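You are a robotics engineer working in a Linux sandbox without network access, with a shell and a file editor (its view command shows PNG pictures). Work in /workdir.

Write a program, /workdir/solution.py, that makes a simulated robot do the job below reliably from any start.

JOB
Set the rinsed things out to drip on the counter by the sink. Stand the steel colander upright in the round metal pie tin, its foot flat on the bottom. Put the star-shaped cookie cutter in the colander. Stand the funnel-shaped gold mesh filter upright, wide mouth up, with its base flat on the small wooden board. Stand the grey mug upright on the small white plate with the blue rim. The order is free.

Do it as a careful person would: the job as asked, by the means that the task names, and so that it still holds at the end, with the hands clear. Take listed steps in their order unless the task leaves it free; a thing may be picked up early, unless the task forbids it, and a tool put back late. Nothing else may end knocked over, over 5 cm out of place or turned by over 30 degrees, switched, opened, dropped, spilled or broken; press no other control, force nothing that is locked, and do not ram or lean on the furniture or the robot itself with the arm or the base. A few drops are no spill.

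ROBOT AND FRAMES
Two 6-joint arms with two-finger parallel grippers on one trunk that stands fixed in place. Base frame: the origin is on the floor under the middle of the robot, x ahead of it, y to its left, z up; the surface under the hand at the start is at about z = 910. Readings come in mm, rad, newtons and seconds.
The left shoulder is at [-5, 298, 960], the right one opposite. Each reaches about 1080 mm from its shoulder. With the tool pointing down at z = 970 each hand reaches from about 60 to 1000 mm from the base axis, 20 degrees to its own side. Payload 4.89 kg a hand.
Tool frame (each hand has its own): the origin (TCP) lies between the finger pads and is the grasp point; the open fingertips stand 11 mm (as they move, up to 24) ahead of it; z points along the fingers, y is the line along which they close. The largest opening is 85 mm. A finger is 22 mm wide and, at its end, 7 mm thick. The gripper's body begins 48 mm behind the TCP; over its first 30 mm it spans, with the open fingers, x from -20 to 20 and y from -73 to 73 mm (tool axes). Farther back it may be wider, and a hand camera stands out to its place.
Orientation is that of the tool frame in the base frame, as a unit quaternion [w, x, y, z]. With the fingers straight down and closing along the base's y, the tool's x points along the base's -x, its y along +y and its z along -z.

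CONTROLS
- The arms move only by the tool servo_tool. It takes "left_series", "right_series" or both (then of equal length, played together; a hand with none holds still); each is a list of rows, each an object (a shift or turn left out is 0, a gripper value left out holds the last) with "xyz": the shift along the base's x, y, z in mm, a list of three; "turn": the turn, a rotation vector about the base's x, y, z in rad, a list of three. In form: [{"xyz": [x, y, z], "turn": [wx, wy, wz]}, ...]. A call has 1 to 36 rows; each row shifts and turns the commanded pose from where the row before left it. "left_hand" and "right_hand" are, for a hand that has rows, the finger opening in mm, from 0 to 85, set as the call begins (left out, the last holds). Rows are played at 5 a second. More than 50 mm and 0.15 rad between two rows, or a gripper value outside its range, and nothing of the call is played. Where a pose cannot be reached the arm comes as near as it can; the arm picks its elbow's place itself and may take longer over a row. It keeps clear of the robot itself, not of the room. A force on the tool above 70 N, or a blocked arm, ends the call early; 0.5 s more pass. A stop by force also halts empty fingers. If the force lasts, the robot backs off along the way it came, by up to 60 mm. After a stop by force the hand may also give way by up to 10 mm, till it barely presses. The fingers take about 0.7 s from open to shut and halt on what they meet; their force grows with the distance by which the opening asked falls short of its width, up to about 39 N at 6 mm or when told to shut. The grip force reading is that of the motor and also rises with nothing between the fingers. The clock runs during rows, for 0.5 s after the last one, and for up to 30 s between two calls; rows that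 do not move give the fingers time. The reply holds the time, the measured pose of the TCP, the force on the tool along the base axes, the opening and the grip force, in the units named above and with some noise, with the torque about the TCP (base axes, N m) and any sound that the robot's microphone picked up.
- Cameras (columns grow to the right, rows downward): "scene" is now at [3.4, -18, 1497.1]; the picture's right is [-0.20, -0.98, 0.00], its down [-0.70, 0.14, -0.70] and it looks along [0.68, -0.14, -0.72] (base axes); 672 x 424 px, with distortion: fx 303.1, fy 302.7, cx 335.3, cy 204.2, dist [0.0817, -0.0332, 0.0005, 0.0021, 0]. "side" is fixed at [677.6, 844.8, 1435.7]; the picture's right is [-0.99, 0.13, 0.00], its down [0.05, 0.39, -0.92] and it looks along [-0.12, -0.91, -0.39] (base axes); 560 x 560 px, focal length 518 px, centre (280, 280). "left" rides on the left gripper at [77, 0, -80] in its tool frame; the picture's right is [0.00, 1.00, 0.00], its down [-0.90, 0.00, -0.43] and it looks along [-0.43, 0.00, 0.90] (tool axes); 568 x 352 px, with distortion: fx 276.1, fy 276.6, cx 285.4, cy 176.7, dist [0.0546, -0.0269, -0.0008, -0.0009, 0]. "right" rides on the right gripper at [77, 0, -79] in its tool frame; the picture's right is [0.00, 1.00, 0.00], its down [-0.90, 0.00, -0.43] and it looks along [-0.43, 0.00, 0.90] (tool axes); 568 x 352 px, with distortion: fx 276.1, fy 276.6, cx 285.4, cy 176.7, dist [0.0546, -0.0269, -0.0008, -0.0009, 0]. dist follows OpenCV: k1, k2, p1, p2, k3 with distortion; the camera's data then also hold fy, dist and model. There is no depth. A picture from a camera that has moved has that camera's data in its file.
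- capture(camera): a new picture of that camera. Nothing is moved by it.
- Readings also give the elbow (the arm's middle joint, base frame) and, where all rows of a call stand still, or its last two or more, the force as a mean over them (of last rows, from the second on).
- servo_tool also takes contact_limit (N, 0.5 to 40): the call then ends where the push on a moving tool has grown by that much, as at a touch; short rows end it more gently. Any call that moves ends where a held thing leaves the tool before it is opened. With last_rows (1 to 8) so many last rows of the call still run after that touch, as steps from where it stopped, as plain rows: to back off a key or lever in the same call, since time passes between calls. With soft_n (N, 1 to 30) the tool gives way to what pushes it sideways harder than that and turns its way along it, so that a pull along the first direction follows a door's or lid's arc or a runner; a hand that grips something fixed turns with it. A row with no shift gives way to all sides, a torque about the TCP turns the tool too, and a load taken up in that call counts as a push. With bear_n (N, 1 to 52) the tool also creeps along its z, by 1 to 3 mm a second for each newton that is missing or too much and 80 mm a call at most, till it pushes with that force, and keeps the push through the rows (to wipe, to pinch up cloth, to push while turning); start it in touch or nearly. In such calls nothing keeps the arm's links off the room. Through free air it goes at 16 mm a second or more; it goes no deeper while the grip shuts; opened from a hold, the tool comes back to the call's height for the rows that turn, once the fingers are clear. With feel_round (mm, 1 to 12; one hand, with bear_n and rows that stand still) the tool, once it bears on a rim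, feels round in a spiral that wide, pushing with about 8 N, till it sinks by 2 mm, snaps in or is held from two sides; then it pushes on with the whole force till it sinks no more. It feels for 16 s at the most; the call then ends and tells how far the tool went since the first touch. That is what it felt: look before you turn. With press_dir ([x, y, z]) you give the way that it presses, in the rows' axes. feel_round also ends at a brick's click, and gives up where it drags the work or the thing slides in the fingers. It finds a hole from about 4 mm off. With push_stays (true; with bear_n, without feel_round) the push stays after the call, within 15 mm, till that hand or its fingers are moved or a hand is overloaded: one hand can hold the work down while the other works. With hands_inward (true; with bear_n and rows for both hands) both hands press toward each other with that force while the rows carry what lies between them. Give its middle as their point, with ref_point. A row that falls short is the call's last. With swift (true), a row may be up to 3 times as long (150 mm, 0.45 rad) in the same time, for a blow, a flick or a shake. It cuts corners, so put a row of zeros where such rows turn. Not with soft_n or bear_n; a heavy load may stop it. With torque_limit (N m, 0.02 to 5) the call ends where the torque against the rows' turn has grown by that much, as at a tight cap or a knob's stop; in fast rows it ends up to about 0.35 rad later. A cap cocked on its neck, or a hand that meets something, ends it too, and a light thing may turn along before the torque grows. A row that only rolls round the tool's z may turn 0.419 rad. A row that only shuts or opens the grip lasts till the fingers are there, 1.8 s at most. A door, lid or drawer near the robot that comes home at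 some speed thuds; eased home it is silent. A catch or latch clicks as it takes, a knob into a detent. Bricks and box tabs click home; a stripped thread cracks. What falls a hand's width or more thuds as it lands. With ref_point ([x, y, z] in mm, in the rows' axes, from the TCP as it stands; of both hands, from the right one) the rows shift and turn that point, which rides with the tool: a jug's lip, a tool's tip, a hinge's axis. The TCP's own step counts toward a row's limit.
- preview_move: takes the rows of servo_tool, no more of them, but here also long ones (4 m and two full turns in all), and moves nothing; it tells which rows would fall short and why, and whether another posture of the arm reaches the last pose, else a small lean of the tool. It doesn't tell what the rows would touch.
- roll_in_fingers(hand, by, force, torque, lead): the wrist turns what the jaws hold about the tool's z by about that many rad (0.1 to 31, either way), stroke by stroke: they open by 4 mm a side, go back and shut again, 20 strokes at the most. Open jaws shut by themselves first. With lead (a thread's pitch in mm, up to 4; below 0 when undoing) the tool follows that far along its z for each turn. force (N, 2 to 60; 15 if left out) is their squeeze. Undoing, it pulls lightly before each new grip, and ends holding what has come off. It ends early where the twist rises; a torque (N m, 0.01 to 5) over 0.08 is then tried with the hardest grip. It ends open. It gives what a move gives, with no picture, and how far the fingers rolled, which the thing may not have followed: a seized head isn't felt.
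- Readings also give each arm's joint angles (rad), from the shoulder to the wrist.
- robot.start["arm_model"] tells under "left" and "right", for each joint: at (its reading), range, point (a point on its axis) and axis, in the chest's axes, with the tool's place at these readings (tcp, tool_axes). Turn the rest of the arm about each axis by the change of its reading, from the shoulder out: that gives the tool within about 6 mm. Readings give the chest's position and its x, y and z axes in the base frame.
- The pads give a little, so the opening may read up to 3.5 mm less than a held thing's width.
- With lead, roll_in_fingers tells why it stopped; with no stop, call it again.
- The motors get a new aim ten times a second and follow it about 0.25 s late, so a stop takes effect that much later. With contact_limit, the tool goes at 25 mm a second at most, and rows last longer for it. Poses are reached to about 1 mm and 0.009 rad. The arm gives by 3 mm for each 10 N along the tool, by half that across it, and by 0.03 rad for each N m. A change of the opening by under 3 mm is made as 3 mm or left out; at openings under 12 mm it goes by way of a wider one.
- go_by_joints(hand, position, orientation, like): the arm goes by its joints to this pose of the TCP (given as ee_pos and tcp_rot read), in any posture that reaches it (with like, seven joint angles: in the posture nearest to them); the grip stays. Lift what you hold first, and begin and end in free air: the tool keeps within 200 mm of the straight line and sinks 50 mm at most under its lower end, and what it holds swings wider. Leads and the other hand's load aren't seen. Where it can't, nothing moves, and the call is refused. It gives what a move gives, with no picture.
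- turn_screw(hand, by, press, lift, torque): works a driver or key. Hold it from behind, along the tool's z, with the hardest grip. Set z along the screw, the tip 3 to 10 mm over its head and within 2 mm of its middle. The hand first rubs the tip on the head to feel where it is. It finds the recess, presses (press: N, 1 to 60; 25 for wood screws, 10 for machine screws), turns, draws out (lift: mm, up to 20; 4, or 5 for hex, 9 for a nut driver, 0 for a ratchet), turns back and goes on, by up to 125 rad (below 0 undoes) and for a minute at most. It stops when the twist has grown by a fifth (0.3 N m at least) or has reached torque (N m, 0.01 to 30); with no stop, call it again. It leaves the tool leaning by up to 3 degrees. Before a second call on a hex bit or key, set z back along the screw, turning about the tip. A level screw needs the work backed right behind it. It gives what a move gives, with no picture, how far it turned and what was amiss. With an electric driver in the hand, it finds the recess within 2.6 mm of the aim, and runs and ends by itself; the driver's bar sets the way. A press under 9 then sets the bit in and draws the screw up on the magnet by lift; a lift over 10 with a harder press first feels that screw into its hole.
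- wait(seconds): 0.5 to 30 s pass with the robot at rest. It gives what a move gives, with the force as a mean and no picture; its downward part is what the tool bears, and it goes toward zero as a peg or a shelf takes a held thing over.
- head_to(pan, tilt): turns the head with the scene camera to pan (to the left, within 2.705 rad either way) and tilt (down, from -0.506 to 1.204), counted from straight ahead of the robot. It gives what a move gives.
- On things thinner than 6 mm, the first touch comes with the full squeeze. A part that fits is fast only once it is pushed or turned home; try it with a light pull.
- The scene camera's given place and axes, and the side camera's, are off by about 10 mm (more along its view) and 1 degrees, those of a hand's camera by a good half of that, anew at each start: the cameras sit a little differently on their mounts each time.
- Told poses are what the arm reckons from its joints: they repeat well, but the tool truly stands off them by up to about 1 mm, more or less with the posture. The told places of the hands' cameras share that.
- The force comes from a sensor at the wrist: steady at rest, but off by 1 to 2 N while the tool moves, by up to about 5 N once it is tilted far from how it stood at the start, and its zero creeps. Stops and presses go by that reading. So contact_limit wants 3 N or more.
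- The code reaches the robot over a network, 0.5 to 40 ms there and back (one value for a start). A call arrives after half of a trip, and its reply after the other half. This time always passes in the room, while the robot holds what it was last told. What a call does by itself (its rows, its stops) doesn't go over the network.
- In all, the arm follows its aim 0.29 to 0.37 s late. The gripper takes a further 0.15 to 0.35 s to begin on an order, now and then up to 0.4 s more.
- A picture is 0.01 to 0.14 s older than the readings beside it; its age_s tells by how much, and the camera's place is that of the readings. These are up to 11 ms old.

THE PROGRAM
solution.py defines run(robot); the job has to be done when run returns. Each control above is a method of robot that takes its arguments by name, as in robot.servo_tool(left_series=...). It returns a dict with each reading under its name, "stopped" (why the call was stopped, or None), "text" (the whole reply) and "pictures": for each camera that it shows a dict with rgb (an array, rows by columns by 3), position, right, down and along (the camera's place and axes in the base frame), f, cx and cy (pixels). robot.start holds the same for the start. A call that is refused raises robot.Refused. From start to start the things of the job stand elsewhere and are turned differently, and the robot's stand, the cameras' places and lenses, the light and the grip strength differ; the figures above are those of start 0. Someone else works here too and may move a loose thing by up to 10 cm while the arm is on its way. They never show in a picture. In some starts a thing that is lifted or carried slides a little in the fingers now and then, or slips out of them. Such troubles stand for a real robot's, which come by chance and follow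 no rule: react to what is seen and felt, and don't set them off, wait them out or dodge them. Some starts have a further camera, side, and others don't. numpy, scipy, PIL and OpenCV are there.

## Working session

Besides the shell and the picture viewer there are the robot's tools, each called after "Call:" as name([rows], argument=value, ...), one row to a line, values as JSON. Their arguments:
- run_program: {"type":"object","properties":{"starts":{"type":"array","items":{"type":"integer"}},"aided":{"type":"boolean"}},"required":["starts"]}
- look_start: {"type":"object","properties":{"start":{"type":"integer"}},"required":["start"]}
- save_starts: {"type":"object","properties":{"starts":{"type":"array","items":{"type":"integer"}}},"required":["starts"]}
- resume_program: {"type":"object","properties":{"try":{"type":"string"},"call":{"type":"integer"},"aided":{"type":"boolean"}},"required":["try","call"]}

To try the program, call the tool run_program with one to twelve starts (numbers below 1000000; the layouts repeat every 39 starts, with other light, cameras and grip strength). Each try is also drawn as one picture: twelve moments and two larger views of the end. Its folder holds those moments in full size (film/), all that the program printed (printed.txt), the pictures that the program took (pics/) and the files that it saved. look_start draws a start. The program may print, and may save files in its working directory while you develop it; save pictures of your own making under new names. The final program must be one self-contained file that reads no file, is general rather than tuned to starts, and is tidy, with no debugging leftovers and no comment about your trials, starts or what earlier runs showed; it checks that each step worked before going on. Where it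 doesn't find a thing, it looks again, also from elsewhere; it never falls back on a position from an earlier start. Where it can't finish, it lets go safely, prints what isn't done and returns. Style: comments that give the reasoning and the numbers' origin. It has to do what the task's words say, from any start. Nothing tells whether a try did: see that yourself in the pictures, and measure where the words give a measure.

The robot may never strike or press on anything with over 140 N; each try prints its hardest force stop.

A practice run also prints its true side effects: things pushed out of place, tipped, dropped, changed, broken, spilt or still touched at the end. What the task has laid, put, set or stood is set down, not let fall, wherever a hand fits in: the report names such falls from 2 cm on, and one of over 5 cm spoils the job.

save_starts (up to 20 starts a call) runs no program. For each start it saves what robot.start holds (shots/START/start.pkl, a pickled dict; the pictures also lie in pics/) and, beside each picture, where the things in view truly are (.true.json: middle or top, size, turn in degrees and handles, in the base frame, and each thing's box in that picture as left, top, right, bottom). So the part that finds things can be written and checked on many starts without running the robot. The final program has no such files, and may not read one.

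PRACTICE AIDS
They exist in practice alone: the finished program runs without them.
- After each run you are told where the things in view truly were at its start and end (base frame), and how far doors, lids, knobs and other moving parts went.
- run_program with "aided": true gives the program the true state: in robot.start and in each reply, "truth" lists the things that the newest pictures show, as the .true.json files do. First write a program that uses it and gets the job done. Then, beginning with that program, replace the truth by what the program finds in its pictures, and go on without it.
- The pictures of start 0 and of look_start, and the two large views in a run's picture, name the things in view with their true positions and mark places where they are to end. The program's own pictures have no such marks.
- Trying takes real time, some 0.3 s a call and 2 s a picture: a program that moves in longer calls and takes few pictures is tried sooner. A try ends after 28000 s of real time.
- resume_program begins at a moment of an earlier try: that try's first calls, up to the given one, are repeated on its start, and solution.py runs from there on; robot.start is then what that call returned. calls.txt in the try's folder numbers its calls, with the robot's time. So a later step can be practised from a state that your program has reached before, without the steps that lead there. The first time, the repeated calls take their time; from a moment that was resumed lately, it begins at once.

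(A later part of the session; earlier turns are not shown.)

```bash
cd /workdir && sed -n 1800,2226p solution.py
```

```text
    def confirm(self, thing, view):
        """Whether a thing stands within 6 mm of where it is thought to; corrects its place.

        One picture tells little about a lean or a height, so these are kept.
        """
        spot, upright = pose(thing.pose[:3, 3], yawed(heading(thing.pose))), lean(thing.pose) < ASKEW
        attitude, unknown = inv(spot) @ thing.pose, unsure(thing, spot, ["mug"] * bool(upright))
        sightings = self.sightings(thing, unknown, [view],
                                   close_outline(thing, thing.pose, view).moved(attitude))
        if thing.name == "cutter":       # its points are too close together for a plain fit
            near = np.arange(-5, 5.1, 1)
            settle(sightings, changes(near, near, [0], [0], [0], rad(np.arange(-32, 33, 8))))
        else:
            fit(sightings, [unknown], (6, 5, 4, 3, 2.5, 2, 2))
        score = self.believe(thing, sightings, CREDIBLE_CLOSE, upright)
        if thing.name == "board":        # moved along its length, it would still show its long edges
            slid = changes([0], np.arange(-NUDGE, NUDGE + 1, 4), [0], [0], [0], [0])
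            score *= credit(sightings, slid).max() < 1.25 * credit(sightings)
        if score < 1:
            return thing in self.vouched
        thing.pose = unknown.pose @ attitude
        return True

    def follow_load(self, load, view):
        """Find how the load has sagged, slid or swung in the fingers; tells whether it is seen."""
        thing, pinch = load.thing, view.tool @ pose(14 * UP)
        held, down = inv(pinch) @ view.tool @ load.in_hand, -pinch[2, :3]
        # It slides in the plane of the pads, and its weight turns it about the pinch.
        slides, sags = unit(down * [1, 0, 1]), unit(np.cross(held[:3, 3], down))
        slips = [pinch @ pose(slide * slides, turn(rad(sag) * sags)) for slide in range(0, 36, 7)
                 for sag in range(0, 20 if thing.name == "colander" else 10, 5)]
        score, where = 1.0, pinch @ held         # the pads hide the cutter
        if thing.name == "colander":
            share, where = track_holes(thing, *load.sight, view, slips @ held)
            score = share / 0.22                 # chance makes up to 0.18 of the holes agree
        elif thing.name != "cutter":
            score = 0.0
            for slip, play in [(pinch, FIRM), *((slip, LOOSE) for slip in slips)]:
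                unknown = Unknown(slip, play)
                for reaches in ((8, 6, 5, 4), (3, 2, 2)):
                    outline = close_outline(thing, unknown.pose @ held, view).moved(held)
                    sightings = [Sighting(view, unknown, outline, view.blocked)]
                    fit(sightings, [unknown], reaches)
                # Fingers and shadows cost a held outline nearly half its credit.  A change
                # has to be borne out better than none, and the more so the larger it is.
                borne = (credit(sightings) / (0.55 * CREDIBLE[thing.name]) - 0.1 * (play is LOOSE)
                         - dot(np.array(apart(unknown.pose, pinch)), [1 / 50, 2]))
                if borne > score:
                    score, where = borne, unknown.pose @ held
        if score >= 1:
            load.in_hand, load.sight = inv(view.tool) @ where, (view, where)
        self.world.move(thing, view.tool @ load.in_hand)
        return score >= 1

    def around(self, place, reach):
        """The area of the kitchen within reach of a place."""
        x, y, _ = self.world.in_kitchen(place)
        return x - reach, x + reach, y - reach, y + reach

    def look_at(self, point, distance=300, slant=0.0, not_from=()):
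        """A picture of a point, by the hand that gets the best view that is not a known one."""
        eyes = [view.pose[:3, 3] for view in not_from]
        options = {hand: plan_look(self.world, hand, point, distance, slant, eyes) for hand in INWARD}
        hand = max(options, key=lambda hand: options[hand][0])
        if not np.isfinite(options[hand][0]):
            raise Trouble("no hand can get a view")
        self.rig.go(hand, options[hand][1])
        return self.snap(hand)

    def look_closely(self, thing):
        """A near picture, at a slant that shows the cutter's wall or the tin under the colander."""
        return self.look_at(thing.place + thing.height / 2 * UP, 185 + 0.7 * thing.radius,
                            rad(42 if thing.name == "colander" else 22))

    def spots(self, places):
        """Points to look at, at the things' middle height over these places of the kitchen."""
        return apply(self.world.kitchen, np.array([(x, y, COUNTER + 30) for x, y in places]))

    def find_all(self, views):
        """Search for all that is still missing; tells whether everything is found."""
        things = [self.world.things[name] for name in OUTLINES]
        # Likely finds are good enough to set the cameras' mounts right; then they have to be plain.
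        likely = [thing for thing in things
                  if thing.pose is None and self.find(thing, views, least=0.8)]
        self.adjust(views, (4, 3, 2.5, 2, 2))
        for thing in likely:
            score = self.believe(thing, self.sightings(thing, Unknown(thing.pose), views), CREDIBLE)
            if score < 1:
                thing.pose = None
        return all(thing.pose is not None for thing in things)

    def survey(self):
        """Find the kitchen and the things, with more pictures if some are missing."""
        views = self.find_kitchen()
        for spot in self.spots(SURVEY):
            with contextlib.suppress(Trouble):
                views.append(self.look_at(spot))
        self.adjust(views, (8, 6, 5, 4, 3))
        for spot in self.spots(SECOND_SURVEY):
            if self.find_all(views):
                break
            with contextlib.suppress(Trouble):
                views.append(self.look_at(spot, not_from=views))
        else:
            self.find_all(views)
        self.world.surveyed = True
        self.world.doubted = {thing for thing in self.world.things.values() if thing.pose is None}
        for thing in self.world.known():
            self.make_sure_of_handle(thing, views)

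    def make_sure_of_handle(self, thing, views):
        """Take up to two more pictures where it is not plain which way a handle points."""
        for _ in range(2):
            if self.turn_to_handle(thing, views):
                return
            views = views + [self.look_at(thing.place + thing.height * UP, 220, not_from=views)]
        self.turn_to_handle(thing, views)

    def seek(self, thing, place):
        """Look round a place for a thing, from up to three sides; tells whether it is found."""
        views, world = [], self.world
        for distance in (300, 230, 300):
            with contextlib.suppress(Trouble):
                views.append(self.look_at(place, distance, rad(22), views))
                if thing not in world.astray and self.find(thing, views, self.around(place, NEARBY)):
                    break
        else:
            if not (views and thing.name in GOALS and self.find_askew(thing, views, place)):
                return False
        self.make_sure_of_handle(thing, views)
        for holder in world.holders(thing):      # its fall may have pushed what it hit
            if thing in world.astray and holder.covers(thing.place, holder.radius + thing.radius):
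                self.find(holder, views, self.around(holder.place, 40))
        return True

    def hunt(self, thing):
        """Look for a thing where it was last seen, then everywhere."""
        last = [] if thing.pose is None else [thing.place + thing.height / 2 * UP]
        if not any(self.seek(thing, place) for place in [*last, *self.spots(SURVEY + SECOND_SURVEY)]):
            raise Stuck(f"the {thing.name} is nowhere to be seen")


# ---------------------------------------------------------------- the job

# How far the middle of a thing may be from that of its holder: the flat bottom's radius less
# the foot's.  The cutter only has to be inside the bowl.
LEEWAY = {"colander": 9.0, "mug": 13.0, "filter": 38.0, "cutter": 60.0}
STRETCH = 140.0              # a load is looked at after so many mm
ROUNDS, TRIES = 4, 3         # passes over the whole job, and tries at one thing in each pass


def in_place(thing, target):
    """Whether a thing stands flat on the bottom of its holder."""
    if thing.pose is None or target.pose is None:
        return False
    offset = thing.place - seat(target)
    # Heights are seen to 3 mm; a held cutter may hang lower than is known.  What is
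    # reckoned 10 mm under the bottom has been lowered in vain.
    above = 5 + SAG["cutter"] * (thing.name == "cutter")
    return (np.linalg.norm(offset[:2]) < LEEWAY[thing.name] and -10 < offset[2] < above
            and lean(thing.footing) < 2 * ASKEW)


def stretches(path):
    """The stances after the first along a path, with more put in where its legs are long."""
    return [stance for a, b in zip(path, path[1:]) for stance in
            np.linspace(a, b, int(np.linalg.norm((b - a) * STANCE_MM) / STRETCH) + 2)[1:]]


def hangs_at(thing, stance):
    """Whether a load is level and at a stance, to half the gap that plans keep round it."""
    return lean(thing.footing) < rad(3) and np.linalg.norm(thing.place - stance[:3]) < SAFE_GAP / 2


class Errand:
    """One try at taking a thing to its holder."""

    def __init__(self, eyes, thing, target):
        self.eyes, self.rig, self.world = eyes, eyes.rig, eyes.world
        self.thing, self.target = thing, target
        self.load = self.view = None
        self.returning = False

    def do(self):
        """Till it is seen to have worked, the thing counts as doubted and the grip as failed."""
        thing, world = self.thing, self.world
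        self.approach()
        world.doubted.add(thing)
        world.failed.append(thing.pose @ self.load.grip.tool)
        self.expect_thing()
        try:
            self.take()
            self.lift()
            self.set_on_target()
        except Trouble as trouble:
            if self.load.trail:
                world.astray.add(thing)
                if not isinstance(trouble, Slipped):
                    self.put_back()
                self.reckon_at(world.ground(thing.place))
            raise
        finally:
            self.let_go()
        world.astray.discard(thing)
        self.reckon_at(seat(self.target)[2])
        self.expect_thing()
        if not in_place(thing, self.target):
            raise Trouble(f"the {thing.name} shifted when it was let go")
        world.doubted.discard(thing)
        world.failed.pop()

    def reckon_at(self, height):
        """Take it that the thing has come to stand at this height."""
        x, y, _, yaw = self.thing.stance
        self.world.move(self.thing, self.thing.pose_at(np.array([x, y, height, yaw])))

    def approach(self):
        """Choose a hand and a grip, and bring the open fingers before the thing."""
        for self.load in plan_loads(self.world, self.thing, self.target):
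            grip = self.load.grip
            with contextlib.suppress(NoRoom):
                self.rig.go(self.load.hand, backed(self.thing.pose @ grip.tool, grip.way_in),
                            grip.opening)
                return
        raise Stuck(f"no hand has room to take the {self.thing.name} to the {self.target.name}")

    def expect_thing(self):
        """Take a picture, and check that the thing is where it is thought to be."""
        self.view = self.eyes.snap(self.load.hand)
        if not self.eyes.confirm(self.thing, self.view):
            raise Trouble(f"the {self.thing.name} is not seen where it should be")

    def reach_in(self, *short):
        """Bring the open fingers to the grip, by way of stops that are so far short of it."""
        rig, hand = self.rig, self.load.hand
        for goal in backed(self.thing.pose @ self.load.grip.tool, np.array([*short, 0.0])):
            # The pads pass with 3 mm to spare at least, so smaller corrections are left out.
            if apart(rig.tool(hand), goal)[0] > 3 and rig.glide(hand, goal, contact_limit=TOUCH):
                raise Trouble(f"the fingers met something on their way to the {self.thing.name}")

    def take(self):
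        """Go round the wall with open fingers, look again, and shut them."""
        rig, thing, hand, grip = self.rig, self.thing, self.load.hand, self.load.grip
        self.reach_in(grip.way_in)
        self.expect_thing()
        self.reach_in()
        self.load.in_hand, self.load.sight = inv(rig.tool(hand)) @ thing.pose, (self.view, thing.pose)
        self.eyes.vouched.discard(thing)
        rig.open_to(hand, 0)
        # The pads give by up to 3.5 mm, and a curved wall may sit askew between them.
        if abs(rig.width(hand) - grip.closed) > 9:
            raise Trouble(f"the fingers shut to {rig.width(hand):.0f} mm on the {thing.name}")
        self.look()

    def lift(self):
        """Raise the load, and right it if it leant or lay."""
        poses, stance = way_up(self.thing)
        self.load.trail.append(stance)
        for where in poses[:-1]:
            self.rig.glide(self.load.hand, where @ inv(self.load.in_hand))
            self.look()
        self.hold_at(stance)

    def look(self):
        """Take a picture, and bring the pose of the load in the fingers up to date."""
        # Shut fingers read under 1 mm when empty, and 4 on the thinnest wall.
        if self.rig.width(self.load.hand) < max(2, self.load.grip.closed - 12):
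            raise Slipped(f"the {self.thing.name} is not in the fingers")
        self.view = self.eyes.snap(self.load.hand)
        if not self.eyes.follow_load(self.load, self.view) and not self.returning:
            raise Trouble(f"the {self.thing.name} has shifted in the fingers, and it is not plain how")

    def shift(self, stance, pace, **options):
        """Move the load straight to a stance, and look."""
        load, start = self.load, self.thing.stance
        start[3] += 2 * np.pi * round((stance[3] - start[3]) / (2 * np.pi))     # the short way round
        try:
            self.rig.travel(load.hand, [start, stance], load.tool_at, pace, **options)
        finally:
            self.world.move(self.thing, self.rig.tool(load.hand) @ load.in_hand)
        self.look()

    def hold_at(self, stance):
        """Bring the load upright to a stance close by; it may sag in the pinch meanwhile."""
        for _ in range(4):
            self.rig.glide(self.load.hand, self.load.tool_at(stance))
            self.look()
            if hangs_at(self.thing, stance):
                return
        raise Trouble(f"the {self.thing.name} does not stay level")

    def carry(self):
        """Bring the load over the target in stretches; where it has slid, level it and plan anew."""
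        for _ in range(5):
            path = plan_delivery(self.world, self.load, self.target, self.thing.stance)
            for stance in stretches(path):
                self.shift(stance, STEADY)
                self.load.trail.append(stance)
                if not hangs_at(self.thing, stance):
                    self.hold_at(stance)
                    break
            else:
                return
        raise Trouble(f"the {self.thing.name} keeps sliding in the fingers")

    def lower(self, foot):
        """Bring the load upright over this place and down till it touches, the last of it creeping."""
        load, now = self.load, self.thing.stance
        for height, pace in ((now[2], SLOW), (foot[2] + load.sag, SLOW), (foot[2] - 12, CREEP)):
            goal = load.tool_at(np.r_[foot[:2], min(height, now[2]), now[3]])
            if self.rig.glide(load.hand, goal, pace, contact_limit=TOUCH):
                break
        self.world.move(self.thing, self.rig.tool(load.hand) @ load.in_hand)
        self.look()

    def set_on_target(self):
        """Carry the load over the target and lower it till it stands there, still held."""
        thing, target = self.thing, self.target
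        for _ in range(4):
            self.carry()
            if self.eyes.confirm(target, self.view):
                hover = thing.stance
                self.lower(seat(target))
                # From inside the colander its rim is out of sight, but it cannot have left then.
                seen = target.name == "colander" or self.eyes.confirm(target, self.view)
                if seen and in_place(thing, target):
                    return
                self.hold_at(np.r_[thing.place[:2], hover[2:]])
            self.regain_target()
        raise Trouble(f"the {thing.name} does not come to stand on the {target.name}")

    def regain_target(self):
        """Find a target that may have been moved; the load backs away if it blocks the view."""
        trail, area = self.load.trail, self.eyes.around(self.target.place, NUDGE + 30)
        self.world.doubted.add(self.target)
        while not self.eyes.find(self.target, [self.view], area):
            if len(trail) < 2:
                raise Trouble(f"the {self.target.name} is not seen where it should be")
            trail.pop()
            self.shift(trail[-1], SLOW, contact_limit=TOUCH)

    def put_back(self):
        """Feel back along the way that the load came, and set it down where it stood."""
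        self.returning = True
        with contextlib.suppress(Trouble):
            self.look()
            for stance in self.load.trail[::-1]:
                self.shift(stance, SLOW, contact_limit=TOUCH)
        with contextlib.suppress(Trouble):
            self.look()
            self.lower(np.r_[self.thing.place[:2], self.world.ground(self.thing.place)])

    def let_go(self):
        """Open, and draw the fingers out the way they came, as far as there is room."""
        rig, hand, grip = self.rig, self.load.hand, self.load.grip
        with contextlib.suppress(Slipped):
            rig.open_to(hand, grip.opening)
        for share in (1, 0.7, 0.4):
            with contextlib.suppress(NoRoom):
                rig.glide(hand, backed(rig.tool(hand), share * grip.way_in), contact_limit=2 * TOUCH)
                return


class Job:
    """Runs the four errands, and again those that a later look finds undone."""

    def __init__(self, robot):
        self.world = World()
        self.rig = Rig(robot, self.world)
        self.eyes = Eyes(self.rig, self.world)
        things = self.world.things
        self.pairs = [(things[name], things[goal]) for name, goal in GOALS.items()]

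    def left_to_do(self):
        return [(thing, target) for thing, target in self.pairs
                if self.world.doubted & {thing, target} or not in_place(thing, target)]

    def attend_to(self, thing, target):
        """Get a thing onto its holder; after any trouble, look anew and try again."""
        for _ in range(TRIES):
            try:
                for each in (thing, target):
                    if each in self.world.doubted:
                        self.eyes.hunt(each)
                # What fell into its place is taken up once more and set down.
                if thing in self.world.astray or not in_place(thing, target):
                    Errand(self.eyes, thing, target).do()
                return
            except Stuck as trouble:
                print(f"{trouble}; it has to wait")
                return
            except Trouble as trouble:
                print(f"{trouble}; looking again")

    def inspect(self):
        """A fresh look at all that is thought to be done: it may have been moved since."""
        self.eyes.vouched.clear()
        for thing, target in self.pairs:
            if (thing, target) not in self.left_to_do():
                view = self.eyes.look_closely(thing)
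                # The colander is looked at in its own turn.
                for each in (thing,) if target.name in GOALS else (target, thing):
                    if not self.eyes.confirm(each, view):
                        self.world.doubted.add(each)

    def work(self):
        self.eyes.survey()
        for _ in range(ROUNDS):
            for thing, target in self.left_to_do():
                self.attend_to(thing, target)
            self.inspect()
            if not self.left_to_do():
                return


def run(robot):
    """Do the job, fold both arms away, and say what is not done."""
    job = Job(robot)
    try:
        job.work()
    except Trouble as trouble:
        print("stopped:", trouble)
    for hand in INWARD:
        with contextlib.suppress(Trouble):
            job.rig.park(hand)
    for thing, target in job.left_to_do():
        print(f"not done: the {thing.name} is not known to be on the {target.name}")
```

```bash
cd /workdir && sed -n 1130,1382p solution.py; ls dev; cat dev/mk.sh dev/final.sh dev/build.sh; cat dev/ed.py
```

```text
            solved, twist, shift, agreeing = cv2.solvePnPRansac(
                points, pixels, matrix, np.array(view.lens),
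                reprojectionError=1.5, iterationsCount=200)
            if solved:
                where = view.pose @ pose(shift.ravel(), turn(twist.ravel()))
        if solved and len(agreeing) / len(points) > best[0]:
            best = len(agreeing) / len(points), where
        if best[0] > 0.5:        # no other guess can beat a majority
            break
    return best
# ---------------------------------------------------------------- planning

SAFE_GAP = 10.0              # on top of the ample balls; the kitchen is placed to about 3 mm
TIGHT_GAP = 4.0              # the least that is accepted where a thing is taken or set down
JOINT_MM = np.array([750, 750, 480, 300, 260, 110.0])   # how far the hand moves for a rad
STANCE_MM = np.array([1, 1, 1, 300.0])                  # the same for x, y, z and yaw of a load
NUDGE = 100.0                # how far someone else may move a thing
dice = np.random.default_rng(0)


class Route:
    """Finds a cheap chain of straight legs with room along it, from a start to a goal."""

    def __init__(self, start, goal, room_of, toll_of, scale):
        self.ends, self.scale = np.array([start, goal]), scale
        self.room_of, self.toll_of = room_of, toll_of
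        self.end_gaps = np.nan_to_num(room_of(self.ends), neginf=SAFE_GAP)

    def far(self, a, b):
        """About how many mm the hand moves between two states."""
        return np.linalg.norm((a - b) * self.scale, axis=-1)

    def tight(self, states):
        """Where room is short.  The ends may be tight; the gap asked for grows away from them."""
        asked = self.end_gaps - 1.5 + 0.1 * self.far(states[:, None], self.ends)
        return self.room_of(states) < np.minimum(asked.min(1), SAFE_GAP)

    def reach(self, a, b):
        """How far one gets from a toward b, in steps of 12 mm."""
        states = np.linspace(a, b, int(self.far(a, b) / 12) + 2)
        for first in range(1, len(states), 16):
            tight = self.tight(states[first:first + 16])
            if tight.any():
                return states[max(first + tight.argmax() - 2, 0)]
        return b

    def cheapest(self, nodes, clear, tries):
        """The route from the first node to the last, or None; clear names legs known to be so.

        A leg costs its length times the mean toll on it, and 120 mm for the halt.  It is
        only checked once it lies on the cheapest route.
        """
        toll = self.toll_of(np.linspace(nodes[:, None], nodes, 7)).mean(0)
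        cost = self.far(nodes[:, None], nodes) * toll + 120
        for _ in range(tries):
            length, before = dijkstra(cost, indices=0, return_predecessors=True)
            if np.isinf(length[-1]):
                break
            route = [len(nodes) - 1]
            while route[0]:
                route.insert(0, before[route[0]])
            for i, j in zip(route, route[1:]):
                if (i, j) not in clear and self.far(self.reach(nodes[i], nodes[j]), nodes[j]) > 0:
                    cost[i, j] = cost[j, i] = np.inf
                    break
                clear.add((i, j))
            else:
                return nodes[route]
        return None

    def explore(self, hints, stray):
        """Grow clear legs from both ends, toward hints and at random, till the two trees meet."""
        trees = [[[end]] for end in self.ends]       # a branch is the list of states from its root
        for count in range(1500):
            first, second = trees[count % 2], trees[1 - count % 2]
            aim = dice.choice(hints if count % 3 == 0 else [branch[-1] for branch in first])
            aim = stray(aim, dice.choice([0.2, 0.5, 1]))
            for tree in (first, second):
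                branch = min(tree, key=lambda branch: self.far(branch[-1], aim))
                aim = self.reach(branch[-1], aim)
                tree.append(branch + [aim])
            if self.far(first[-1][-1], second[-1][-1]) == 0:
                return np.array(trees[0][-1] + trees[1][-1][-2::-1])
        raise NoRoom("there is no clear way")

    def by(self, hints, stray):
        """A route by some of these waypoints if they do, else one from a random search."""
        free = hints[~self.tight(hints)]
        route = self.cheapest(np.vstack([self.ends[0], free, self.ends[1]]), set(), 150)
        if route is None:
            nodes = self.explore(hints, stray)
            route = self.cheapest(nodes, {(i, i + 1) for i in range(len(nodes))}, len(nodes)**2)
        return route


def plan_swing(world, hand, goal, width):
    """Joint angles that take an empty hand to the goal, while it opens or shuts to this width.

    It keeps high where it can, since a thing may have been moved since it was seen.
    """
    start, opening = world.arms[hand]

    def room_of(joints):
        return np.min([world.room(hand, joints, each) for each in {round(opening), round(width)}], 0)

    def toll_of(joints):
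        return 1 + np.maximum(COUNTER + 170 - arm_at(hand, joints)[0][..., 2, 3], 0) / 30

    def stray(joints, share):
        # Mostly level steps of the tool: the narrow ways lead under the wall cabinet.
        tool, step = arm_at(hand, joints)[0], share * dice.normal(size=7)
        axes = turn(0.25 * step[3:6]) @ tool[:3, :3] @ yawed(0.6 * step[6])
        return joints_for(hand, pose(tool[:3, 3] + step[:3] * [110, 110, 50], axes))

    ends = arm_at(hand, np.array([start, goal]))[0]
    hints = [shifted(backed(ends, back), [-near, 0, up]) for back, near, up in
             ((70, 0, 0), (140, 0, 0), (0, 0, 70), (0, 0, 140), (40, 120, 40), (60, 240, 60))]
    return Route(start, goal, room_of, toll_of, JOINT_MM).by(
        joints_for(hand, np.concatenate(hints)), stray)


def plan_carry(world, load, start, goal, target):
    """Stances that take a load to the goal: upright, and never over a basin or the floor.

    It stays low, so that it lands on its foot if it slips out, but it rises over the
    target's rim before it gets to where the target may have been moved.
    """
    low = COUNTER + lift_for(load.thing)

    def room_of(stances):
        room = world.room(load.hand, joints_for(load.hand, load.tool_at(stances)), load.grip.closed,
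                          load, alone=True)
        places = stances[:, :3]
        safe = world.over((0, WALL, -640, SINK[3]), places) & ~world.over(BASINS, places, 10)
        return np.where(safe, room, -np.inf)

    def toll_of(stances):
        near = (np.linalg.norm(stances[..., :2] - goal[:2], axis=-1)
                < target.radius + load.thing.foot + NUDGE)
        return (1 + np.maximum(stances[..., 2] - low, 0) / 40
                + near * np.maximum(goal[2] - stances[..., 2], 0) / 8)

    aside = np.r_[np.cross(UP, unit((goal - start)[:3])), 0]
    hints = [np.r_[between[:2], height, between[3]] + offset * aside
             for between in np.linspace(start, goal, 6)
             for height in {max(start[2], low), goal[2], low + 34, low + 70, low + 126}
             for offset in ((0, -90, 90, -180, 180) if height < low + 40 else (0,))]
    return Route(start, goal, room_of, toll_of, STANCE_MM).by(
        np.array(hints), lambda stance, share: stance + share * dice.normal(size=4) * [90, 90, 25, 0.5])


def lift_for(thing):
    """How far a thing is raised: so that it is still clear of the counter when it has sunk."""
    return SAG[thing.name] + SAFE_GAP + 3


def way_up(thing):
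    """The poses of a thing as it is raised off what it leans on and righted; its last stance."""
    footing = thing.footing
    rise = lift_for(thing) + thing.foot * np.sin(min(lean(footing), rad(20)))
    stance = thing.stance + [0, 0, rise, 0]
    shares = np.linspace(1, 0, int((lean(footing) + rad(17)) / rad(20)) + 1)
    tilts = turn(np.outer(shares, turn_between(yawed(stance[3]), footing[:3, :3])))
    return pose(stance[:3], tilts @ yawed(stance[3])) @ thing.rest, stance


def either_way(degrees):
    """These angles to both sides, in rad."""
    return rad(sorted({side * angle for angle in degrees for side in (1, -1)}, key=abs))


def rim_grips(thing, radius, wall_lean, depth, thickness, opening, slants):
    """Pinches of the wall at the rim, one finger inside.

    The fingers lie along the wall, which leans out by wall_lean, and may slant within
    its plane: that is how the wrist gets low enough for the wall cabinet.
    """
    grips = []
    for angle, slant, flip in itertools.product(
            rad(np.arange(0, 360, 12)), either_way(slants), (1, -1)):
        out, round_ = level(angle), level(angle + np.pi / 2)
        down = -np.sin(wall_lean) * out - np.cos(wall_lean) * UP
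        y = flip * (np.cos(wall_lean) * out - np.sin(wall_lean) * UP)
        z = np.cos(slant) * down + np.sin(slant) * round_
        # The links 39.5 mm behind the tips are 39 mm wide.  Only the colander's wall is flat
        # enough to pass between them; other rims must stay 4 mm clear.
        free = 39.5 - (4 + 19.5 * abs(np.sin(slant))) / np.cos(slant)
        sunk = depth if depth > 39.5 else min(depth, free)
        # Flat pads bridge the curved wall over this chord; its middle goes on the angle.
        first, last = -11 / np.cos(slant), sunk * abs(np.sin(slant)) + 11 * np.cos(slant)
        bow = (last - first)**2 / (8 * radius)
        crossing = ((radius - bow / 2) * out + thing.height * UP
                    - np.sign(slant) * (first + last) / 2 * round_)
        # The outer finger's links must pass beside a handle.
        if len(thing.handles) and cdist([crossing], thing.handles).min() < 36:
            continue
        tool = pose(crossing + (sunk - fingertip(thickness)) * z, np.c_[np.cross(y, z), y, z])
        way_in = sunk + 11 * abs(np.tan(slant)) + 20
        grips.append(Grip(tool, opening, thickness + bow, way_in, 10 * slant**2))
    return grips


def body_grips(mug):
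    """A pad on each flank of the mug, with its handle on the far side: out of the camera's way.

    This holds it twice as deep as a pinch of its rim, and right over its weight, so that it
    hardly turns.  With the TCP 25 mm under the rim and 4 short of the axis, the palm stays
    4 mm clear at any slant.
    """
    grips = []
    for angle, slant, flip in itertools.product(
            rad(np.arange(120, 241, 8)), rad([28, 35, 42, 50, 60, 70, 80, 90]), (1, -1)):
        out = level(angle)
        y, z = flip * np.cross(UP, out), -np.sin(slant) * out - np.cos(slant) * UP
        tool = pose(4 * out + (mug.height - 25) * UP, np.c_[np.cross(y, z), y, z])
        grips.append(Grip(tool, FULL_OPEN, 78.0, 65.0, 10 * slant**2))
    return grips


def star_grips():
    """One pad on a point of the star and one in the notch opposite, 3 or 8 mm over its foot."""
    grips = []
    for point, slant, high, flip in itertools.product(
            range(5), either_way([0, 15, 30, 40]), (3, 8), (1, -1)):
        out = level(point * 2 * np.pi / 5)
        y, z = flip * out, np.sin(slant) * np.cross(UP, out) - np.cos(slant) * UP
        tip = 4 * out + (high + 11 * abs(np.sin(slant))) * UP + 5 * z * [1, 1, 0]
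        grips.append(Grip(pose(tip - fingertip(52) * z, np.c_[np.cross(y, z), y, z]),
                          76.0, 52.0, 50.0, 10 * slant**2 + 2 * (high - 3)))
    return grips


def edge_grips():
    """For the cutter on its edge: a pad on each face, from a point to just past the middle."""
    grips = []
    for point, slant, flip in itertools.product(range(5), either_way([0, 14, 28]), (1, -1)):
        y, z = flip * UP, -level(point * 2 * np.pi / 5 + slant)
        grips.append(Grip(pose(10 * UP + (4 - fingertip(20)) * z, np.c_[np.cross(y, z), y, z]),
                          44.0, 20.0, 55.0, 20 * slant**2))
    return grips


def grips_for(thing):
    """Yields lists of grips with one opening each, the better kinds first."""
    if thing.name == "cutter":
        grips = star_grips() if lean(thing.pose) < rad(60) else edge_grips()
    elif thing.name == "colander":
        grips = rim_grips(thing, 116.0, rad(17), 46.0, 5.0, 44.0, [0, 15])
    elif thing.name == "filter":
        grips = rim_grips(thing, 54.8, rad(25.7), 27.0, 2.0, 30.0, [0, 20, 32, 42])
    else:
        yield body_grips(thing)
        grips = rim_grips(thing, 37.6, 0.0, 27.0, 4.0, 34.0, [0, 25, 35, 41, 47, 52])
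base.py
build.sh
bundle.py
cache
cal.py
common.py
ed.py
fake.py
final.sh
hard
kit.pkl
ld.sh
low.sh
m1.png
m2.png
mk.sh
mk5.sh
mont.py
o1.txt
o2.txt
off.pkl
ortho.py
parts
parts_v1
parts_v2
parts_v3
parts_v4
py.sh
rec.py
s_conf.py
shape.pkl
show.py
show2.py
show3.py
summ.py
summ2.py
t_ask2.py
t_ask3.py
t_askew.py
t_avg.py
t_board.py
t_close.py
t_conf.py
t_crop.py
t_dbg.py
t_find.py
t_fm.py
t_fm2.py
t_foot.py
t_foot2.py
t_h.py
t_hand.py
t_hard.py
t_heat.py
t_heat2.py
t_k2.py
t_kit.py
t_kl.py
t_lay.py
t_ld.py
t_m.py
t_m2.py
t_mount.py
t_multi.py
t_nudge.py
t_off.py
t_plan.py
t_prof.py
t_rep.py
t_rep2.py
t_rings.py
t_sl.py
t_slide.py
t_surv.py
t_x.py
t_y.py
t_z.py
tmpmod.py
tmpmod_old.py
tr.sh
unused.py
vis.py
x1.py
x2.py
x3.py
x4.py
x5.py
#!/bin/bash
cd /workdir; bash dev/build.sh; cat dev/tmpmod.py dev/rec.py dev/x4.py > solution.py; python -c "import solution"
#!/bin/bash
# the parts without the recorder's hooks
cd /workdir; bash dev/build.sh
python - <<'PY'
import re
s=open('/workdir/dev/tmpmod.py').read()
s=re.sub(r'^ *self\.(eyes\.)?note\(.*\n','',s,flags=re.M)
s=s.replace('\n    def note(self, *what):\n        pass\n','')
assert 'note' not in s
open('/workdir/solution.py','w').write(s.rstrip()+'\n')
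PY
python -c "import solution"
#!/bin/bash
cd /workdir; cat dev/parts/p[0-9]*.py > dev/tmpmod.py
def sub(f,a,b,n=1):
    f='/workdir/dev/parts/'+f+'.py'; s=open(f).read(); assert a in s,(f,a); open(f,'w').write(s.replace(a,b) if n==0 else s.replace(a,b,n))
def cut(f,a,b,new):
    f='/workdir/dev/parts/'+f+'.py'; s=open(f).read(); i=s.index(a); j=s.index(b,i+1) if b else len(s); open(f,'w').write(s[:i]+new+s[j:])
```

```bash
cd /workdir/dev && cat t_nudge.py; echo ------; cat t_plan.py; echo ------; cat fake.py | head -80; echo -----; cat t_lay.py | head -60; echo ----; cat common.py | head -80; cat py.sh
```

```text
from common import *
for d in sorted(glob.glob('/workdir/runs/'+sys.argv[1])):
    try: S,L=pickle.load(open(d+'/rec.pkl','rb'))
    except Exception: continue
    last={}; out=[]; w={'left':85,'right':85}; pos={}
    for i,(n,a,o) in enumerate(L):
        if 'left_width' in o: w={h:o[h+'_width'] for h in w}; pos={h:np.array(o[h+'_ee_pos']) for h in w}
        if n!='capture': continue
        for t in o.get('truth') or []:
            c=np.array(t['centre']); nm=t['name']
            if nm in last:
                c0,i0,y0=last[nm]
                held=any(min(x[2].get('left_width',85),x[2].get('right_width',85))<28 or (nm.startswith('star') and min(x[2].get('left_width',85),x[2].get('right_width',85))<60) for x in L[max(i0-2,0):i+1])
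                if np.linalg.norm(c-c0)>12 and (not held or nm not in('colander','star cookie cutter','mesh filter cone','grey mug')): out.append(f"{nm} #{i0}-{i} {np.round(c-c0).tolist()} dyaw {t.get('yaw',0)-y0:.0f}")
            last[nm]=(c,i,t.get('yaw',0))
    if out: print(os.path.basename(d),out)
------
from common import *
def perturb(w,rng):
    n=rng.choice(list(w.things)); t=w.things[n]; P=t.pose.copy()
    for _ in range(200):
        t.pose=M.shifted(P,100*M.level(rng.uniform(0,7))); pts=M.apply(t.pose,t.balls[0]); k=w.in_kitchen(pts)
        if t.place[2]>915 and not w.over(M.SINK,t.place,-t.foot): continue
        if t.place[2]<915 and w.over(M.SINK,pts).any(): continue
        if k[:,0].min()<20 or k[:,1].min()<0 or w.over(M.BASINS,pts).any(): continue
        if min(M.box_gap(w.kitchen@f,h,r,pts).min() for f,h,r in M.FURNITURE)<12: continue
        if min(min(o.gap(pts).min(),t.gap(M.apply(o.pose,o.balls[0])).min(),np.linalg.norm(o.place-t.place)-max(o.radius,t.radius)) for o in w.known() if o is not t)<15: continue
        return n
    t.pose=P; return None
if __name__=='__main__':
  for s in eval(sys.argv[1]):
    if s%39==3: continue
    w=world(s%39); out=[]; t0=time.time()
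    if s>=39: out.append(str(perturb(w,np.random.default_rng(s))))
    todo=list(M.GOALS.items())*2; done=set()
    for a,b in todo:
        if a in done: continue
        th,tg=w.things[a],w.things[b]; t1=time.time(); k=0
        for ld in M.plan_loads(w,th,tg):
            hand,g=ld.hand,ld.grip; T=th.pose@g.tool; k+=1
            try:
                for o in M.INWARD:
                    if o!=hand and w.arms[o][0] is not M.PARKED: M.plan_swing(w,o,M.PARKED,85.); w.arms[o]=(M.PARKED,85.)
                p1=M.plan_swing(w,hand,M.joints_for(hand,M.backed(T,g.way_in)),g.opening)
                p2=M.plan_delivery(w,ld,tg,th.stance+[0,0,M.lift_for(th),0]); hv=p2[-1]
            except M.Trouble as x: out.append('(noway)'); continue
            w.move(th,M.pose(M.seat(tg),M.yawed(hv[3]))); w.arms[hand]=(M.joints_for(hand,M.backed(th.pose@g.tool,g.way_in)),g.opening)
            out.append(f"{a[:3]} o{g.opening:.0f} {hand[0]} t{180-np.degrees(M.lean(T)):.0f} s{len(p1)-1} z{','.join(str(int(z-910)) for z in p2[:,2])} y{np.degrees(hv[3]-p2[0,3]):.0f} {time.time()-t1:.0f}s"); done.add(a); break
        else: out.append(f'{a[:3]} NONE {time.time()-t1:.0f}s')
    for h in M.INWARD:
        try: M.plan_swing(w,h,M.PARKED,85.)
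        except M.Trouble: out.append('NOPARK')
    print(s,'' if len(done)==4 else 'FAIL',' | '.join(out),flush=True)
------
from common import *
class Fake:
    """kinematic stand-in: start pictures only"""
    class Refused(Exception): pass
    def __init__(s,n):
        s.start=pickle.load(open(f'/workdir/shots/{n}/start.pkl','rb')); s.st=dict(s.start); s.rows=0; s.calls=0; s.w=world(n); s.minroom=99
    def capture(s,camera): return dict(s.st)
    def servo_tool(s,**k):
        from scipy.spatial.transform import Rotation as R
        s.st=dict(s.st); s.st['stopped']=None; s.calls+=1
        for h in M.INWARD:
            if h+'_hand' in k: s.st[h+'_width']=k[h+'_hand']
            for r in k.get(h+'_series',[]):
                assert np.linalg.norm(r['xyz'])<=50 and np.linalg.norm(r['turn'])<=.15,r
                s.st[h+'_ee_pos']=np.array(s.st[h+'_ee_pos'])+r['xyz']; s.rows+=1
                s.st[h+'_tcp_rot']=np.roll((R.from_rotvec(r['turn'])*R.from_quat(np.roll(s.st[h+'_tcp_rot'],-1))).as_quat(),1)
                s.w.arms={g:(M.joints_for(g,M.pose(s.st[g+'_ee_pos'],quat_to_R(s.st[g+'_tcp_rot']))),85.) for g in M.INWARD}
                s.minroom=min(s.minroom,s.w.room(h,s.w.arms[h][0][None],85.)[0])
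        return s.st
if __name__=='__main__':
  for n in eval(sys.argv[1]):
    if n==3: continue
    r=Fake(n); w=M.World(); rig=M.Rig(r,w); e=M.Eyes(rig,w); t=time.time(); e.find_kitchen(); t1=time.time()-t
    try: V=e.survey()
    except M.Trouble as x: print(n,x); continue
    print(n,w.kitchen[:2,3]-[322,-604]-OFF[n],round(np.degrees(M.heading(w.kitchen)),1),[(v.hand[0],round(np.degrees(np.pi-M.lean(v.tool)))) for v in V],r.calls,r.rows,'room %.0f'%r.minroom,'%.1f %.1f'%(t1,time.time()-t))
-----
from common import *
OFF=pickle.load(open('dev/off.pkl','rb'))
for s in range(39):
    if s==3: continue
    T=start_truth(s); k=OFF[s]+[322,-604]
    print(s,OFF[s].astype(int),' '.join(f"{n[:3]}({T[n][0,3]-k[0]:.0f},{T[n][1,3]-k[1]:.0f}"+(f",{np.degrees(M.heading(T[n])):.0f}" if n in('mug','colander') else '')+")" if n in T else n[:3]+'?' for n in ['colander','pie tin','cutter','filter','board','mug','plate']))
----
from vis import *
from base import quat_to_R
import tmpmod as M, time, os
np.set_printoptions(precision=1,suppress=True,linewidth=200)
NAME={'colander':'colander','pie tin':'pie tin','star cookie cutter':'cutter','mesh filter cone':'filter','small board':'board','grey mug':'mug','side plate':'plate'}
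def true_pose(t):
    c=np.array(t['centre'],float); y=np.radians(t['yaw']); n=NAME[t['name']]
    if n=='mug':
        h=np.array(t['handles'][0])-c; y=np.arctan2(h[1],h[0]); c=c-18.7*M.level(y)
    if n=='cutter': c=c-2.9*M.level(y)
    c[2]=t['foot_top_z'][0]
    return M.pose(c,M.yawed(y))
def start_truth(s):
    T={}
    for f in glob.glob(f'/workdir/shots/{s}/pics/*.true.json'):
        for t in json.load(open(f))['things']:
            if t['name'] in NAME: T[NAME[t['name']]]=true_pose(t)
    return T
def start_views(s):
    st=pickle.load(open(f'/workdir/shots/{s}/start.pkl','rb')); V=[]
    cache=f'/workdir/dev/cache/m{s}.pkl'; C=pickle.load(open(cache,'rb')) if os.path.exists(cache) else {}
    for h in ('left','right'):
        m=M.Unknown(np.eye(4),(3,3,7,.011,.011,.011))
        v=M.View(st['pictures'][h],m,M.pose(st[h+'_ee_pos'],quat_to_R(st[h+'_tcp_rot'])),st[h+'_width'])
        if h in C: m.pose=C[h]
        else: M.fit_mount(v); C[h]=m.pose
        b=M.hand_balls(v.width); b=b[b[:,0]<40]; v.paint_balls(v.blocked,M.apply(v.tool,b[:,:3]),b[:,3]); v.blocked=cv2.dilate(v.blocked,np.ones((9,9)))
        v.rgb=st['pictures'][h]['rgb']; V.append(v)
    os.makedirs('/workdir/dev/cache',exist_ok=True); pickle.dump(C,open(cache,'wb'))
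    return V
def draw(im,v,o,T,s=1,col=(0,255,0),mask=None):
    px=v.trace(o,T)[0]
    if mask is not None: px=px[v.open_at(px,mask)]
    for u in px: cv2.circle(im,(int((u[0]+.5)*s),int((u[1]+.5)*s)),0 if s<2 else 1,col,-1)
OFF=pickle.load(open('/workdir/dev/off.pkl','rb'))
def world(s):
    w=M.World(); w.kitchen=M.pose(np.r_[OFF[s]+[322,-604],0])
    for n,T in start_truth(s).items(): w.things[n].pose=T
    w.surveyed=True; w.arms={h:(M.PARKED,85.) for h in M.INWARD}
    w.kitchen=M.pose(np.r_[OFF[s]+[322,-604],0])
    return w
def why(w,hand,tool,width):
    q=M.joints_for(hand,tool); _,c,r=M.arm_balls(hand,q,width); out=[]
    for i,(f,h,rd) in enumerate(M.FURNITURE+M.WORKTOPS):
        g=M.box_gap(w.kitchen@f,h,rd,c)-r; out.append((g.min(),f'F{i}',g.argmin()))
    for n,t in w.things.items():
        g=(t.gap(c)-r)[M.PADS:]; out.append((g.min(),n,g.argmin()+M.PADS))
    return ' '.join(f'{n}:b{b}:{g:.0f}' for g,n,b in sorted(out)[:3])
def load_rec(d):
    S,L=pickle.load(open(f'/workdir/runs/{d}/rec.pkl','rb')); s=int(d.split('start')[1])
    have=os.path.exists(f'/workdir/shots/{s}/start.pkl')
    cur=dict(pickle.load(open(f'/workdir/shots/{s}/start.pkl','rb'))) if have else next(o for n,a,o in L if 'left_ee_pos' in o)
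    k=0
    for i,(n,a,o) in enumerate(L):
        if 'left_ee_pos' in o: cur=o
        while k<len(S) and S[k]['call']==i+1:
            p=S[k]; k+=1; p['state']=p.get('state',cur); p['truth']={NAME[t['name']]:t for t in (p['reply'].get('truth') or []) if t['name'] in NAME}
            if p['cam'] in M.INWARD: h=p['cam']; p['tool']=M.pose(p['state'][h+'_ee_pos'],quat_to_R(p['state'][h+'_tcp_rot'])); p['width']=min(p['state'][h+'_width'],85.)
    if not have:
        from scipy.spatial.transform import Rotation as Rt
        told=lambda p: M.pose(p['position'],Rt.from_matrix(np.array([p['right'],p['down'],p['along']],float).T).as_matrix())
        st=dict(S[0]['state'])
        for p in S[:2]:
            q=next((q for q in S[3:] if q['cam']==p['cam']),None)
            if q is None: continue
            p['tool']=told(p)@M.inv(told(q))@q['tool']; h=p['cam']
            st[h+'_ee_pos']=p['tool'][:3,3]; st[h+'_tcp_rot']=np.roll(Rt.from_matrix(p['tool'][:3,:3]).as_quat(),1)
        for p in S[:3]: p['state']=st
    return S,L
SURV=sorted([os.path.basename(d) for d in glob.glob('/workdir/runs/00[67]_*')],key=lambda d:int(d.split('start')[1]))
#!/bin/bash
cd /workdir/dev; PYTHONPATH=/workdir/dev:$PYTHONPATH python "$@"
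```

```bash
cd /workdir && cut -c1-220 runs/023_start87/calls.txt | sed -n 1,80p
```

```text
1 0.1 s capture
2 0.1 s capture
3 1.8 s capture
4 6.1 s servo_tool
5 11.2 s servo_tool
6 13.0 s servo_tool
7 13.0 s capture
8 15.4 s servo_tool
9 15.4 s capture
10 17.2 s servo_tool
11 19.6 s servo_tool
12 21.4 s servo_tool
13 21.4 s capture
14 24.9 s servo_tool
15 30.1 s servo_tool
16 30.1 s capture
17 32.6 s servo_tool
18 32.6 s capture
19 46.3 s servo_tool
20 46.3 s capture
21 48.5 s servo_tool
22 48.5 s capture
23 54.0 s servo_tool
24 58.5 s servo_tool
25 58.5 s capture
26 62.1 s servo_tool
27 62.1 s capture
28 63.8 s servo_tool
29 63.8 s capture
30 65.6 s servo_tool
31 65.7 s capture
32 67.7 s servo_tool
33 67.7 s capture
34 69.5 s servo_tool
35 69.5 s capture
36 71.8 s servo_tool
37 71.8 s capture
38 74.1 s servo_tool
39 74.1 s capture
40 75.4 s servo_tool
41 78.0 s servo_tool
42 81.3 s servo_tool
43 81.3 s capture
44 82.8 s servo_tool
45 86.4 s servo_tool
46 86.4 s capture
47 93.4 s servo_tool
48 94.9 s servo_tool
49 94.9 s capture
50 97.8 s servo_tool
51 97.8 s capture
52 99.1 s servo_tool
53 99.1 s capture
54 100.8 s servo_tool
55 100.8 s capture
56 102.4 s servo_tool
57 102.4 s capture
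58 104.6 s servo_tool
59 104.6 s capture
60 106.8 s servo_tool
61 106.8 s capture
62 108.2 s servo_tool
63 109.6 s servo_tool
64 111.9 s servo_tool
65 111.9 s capture
66 113.4 s servo_tool
67 116.3 s servo_tool
68 116.3 s capture
69 118.3 s servo_tool
70 122.8 s servo_tool
71 126.6 s servo_tool
72 126.6 s capture
73 129.3 s servo_tool
74 129.3 s capture
75 130.8 s servo_tool
76 130.8 s capture
77 132.7 s servo_tool
78 132.7 s capture
79 135.3 s servo_tool
80 135.3 s capture
```

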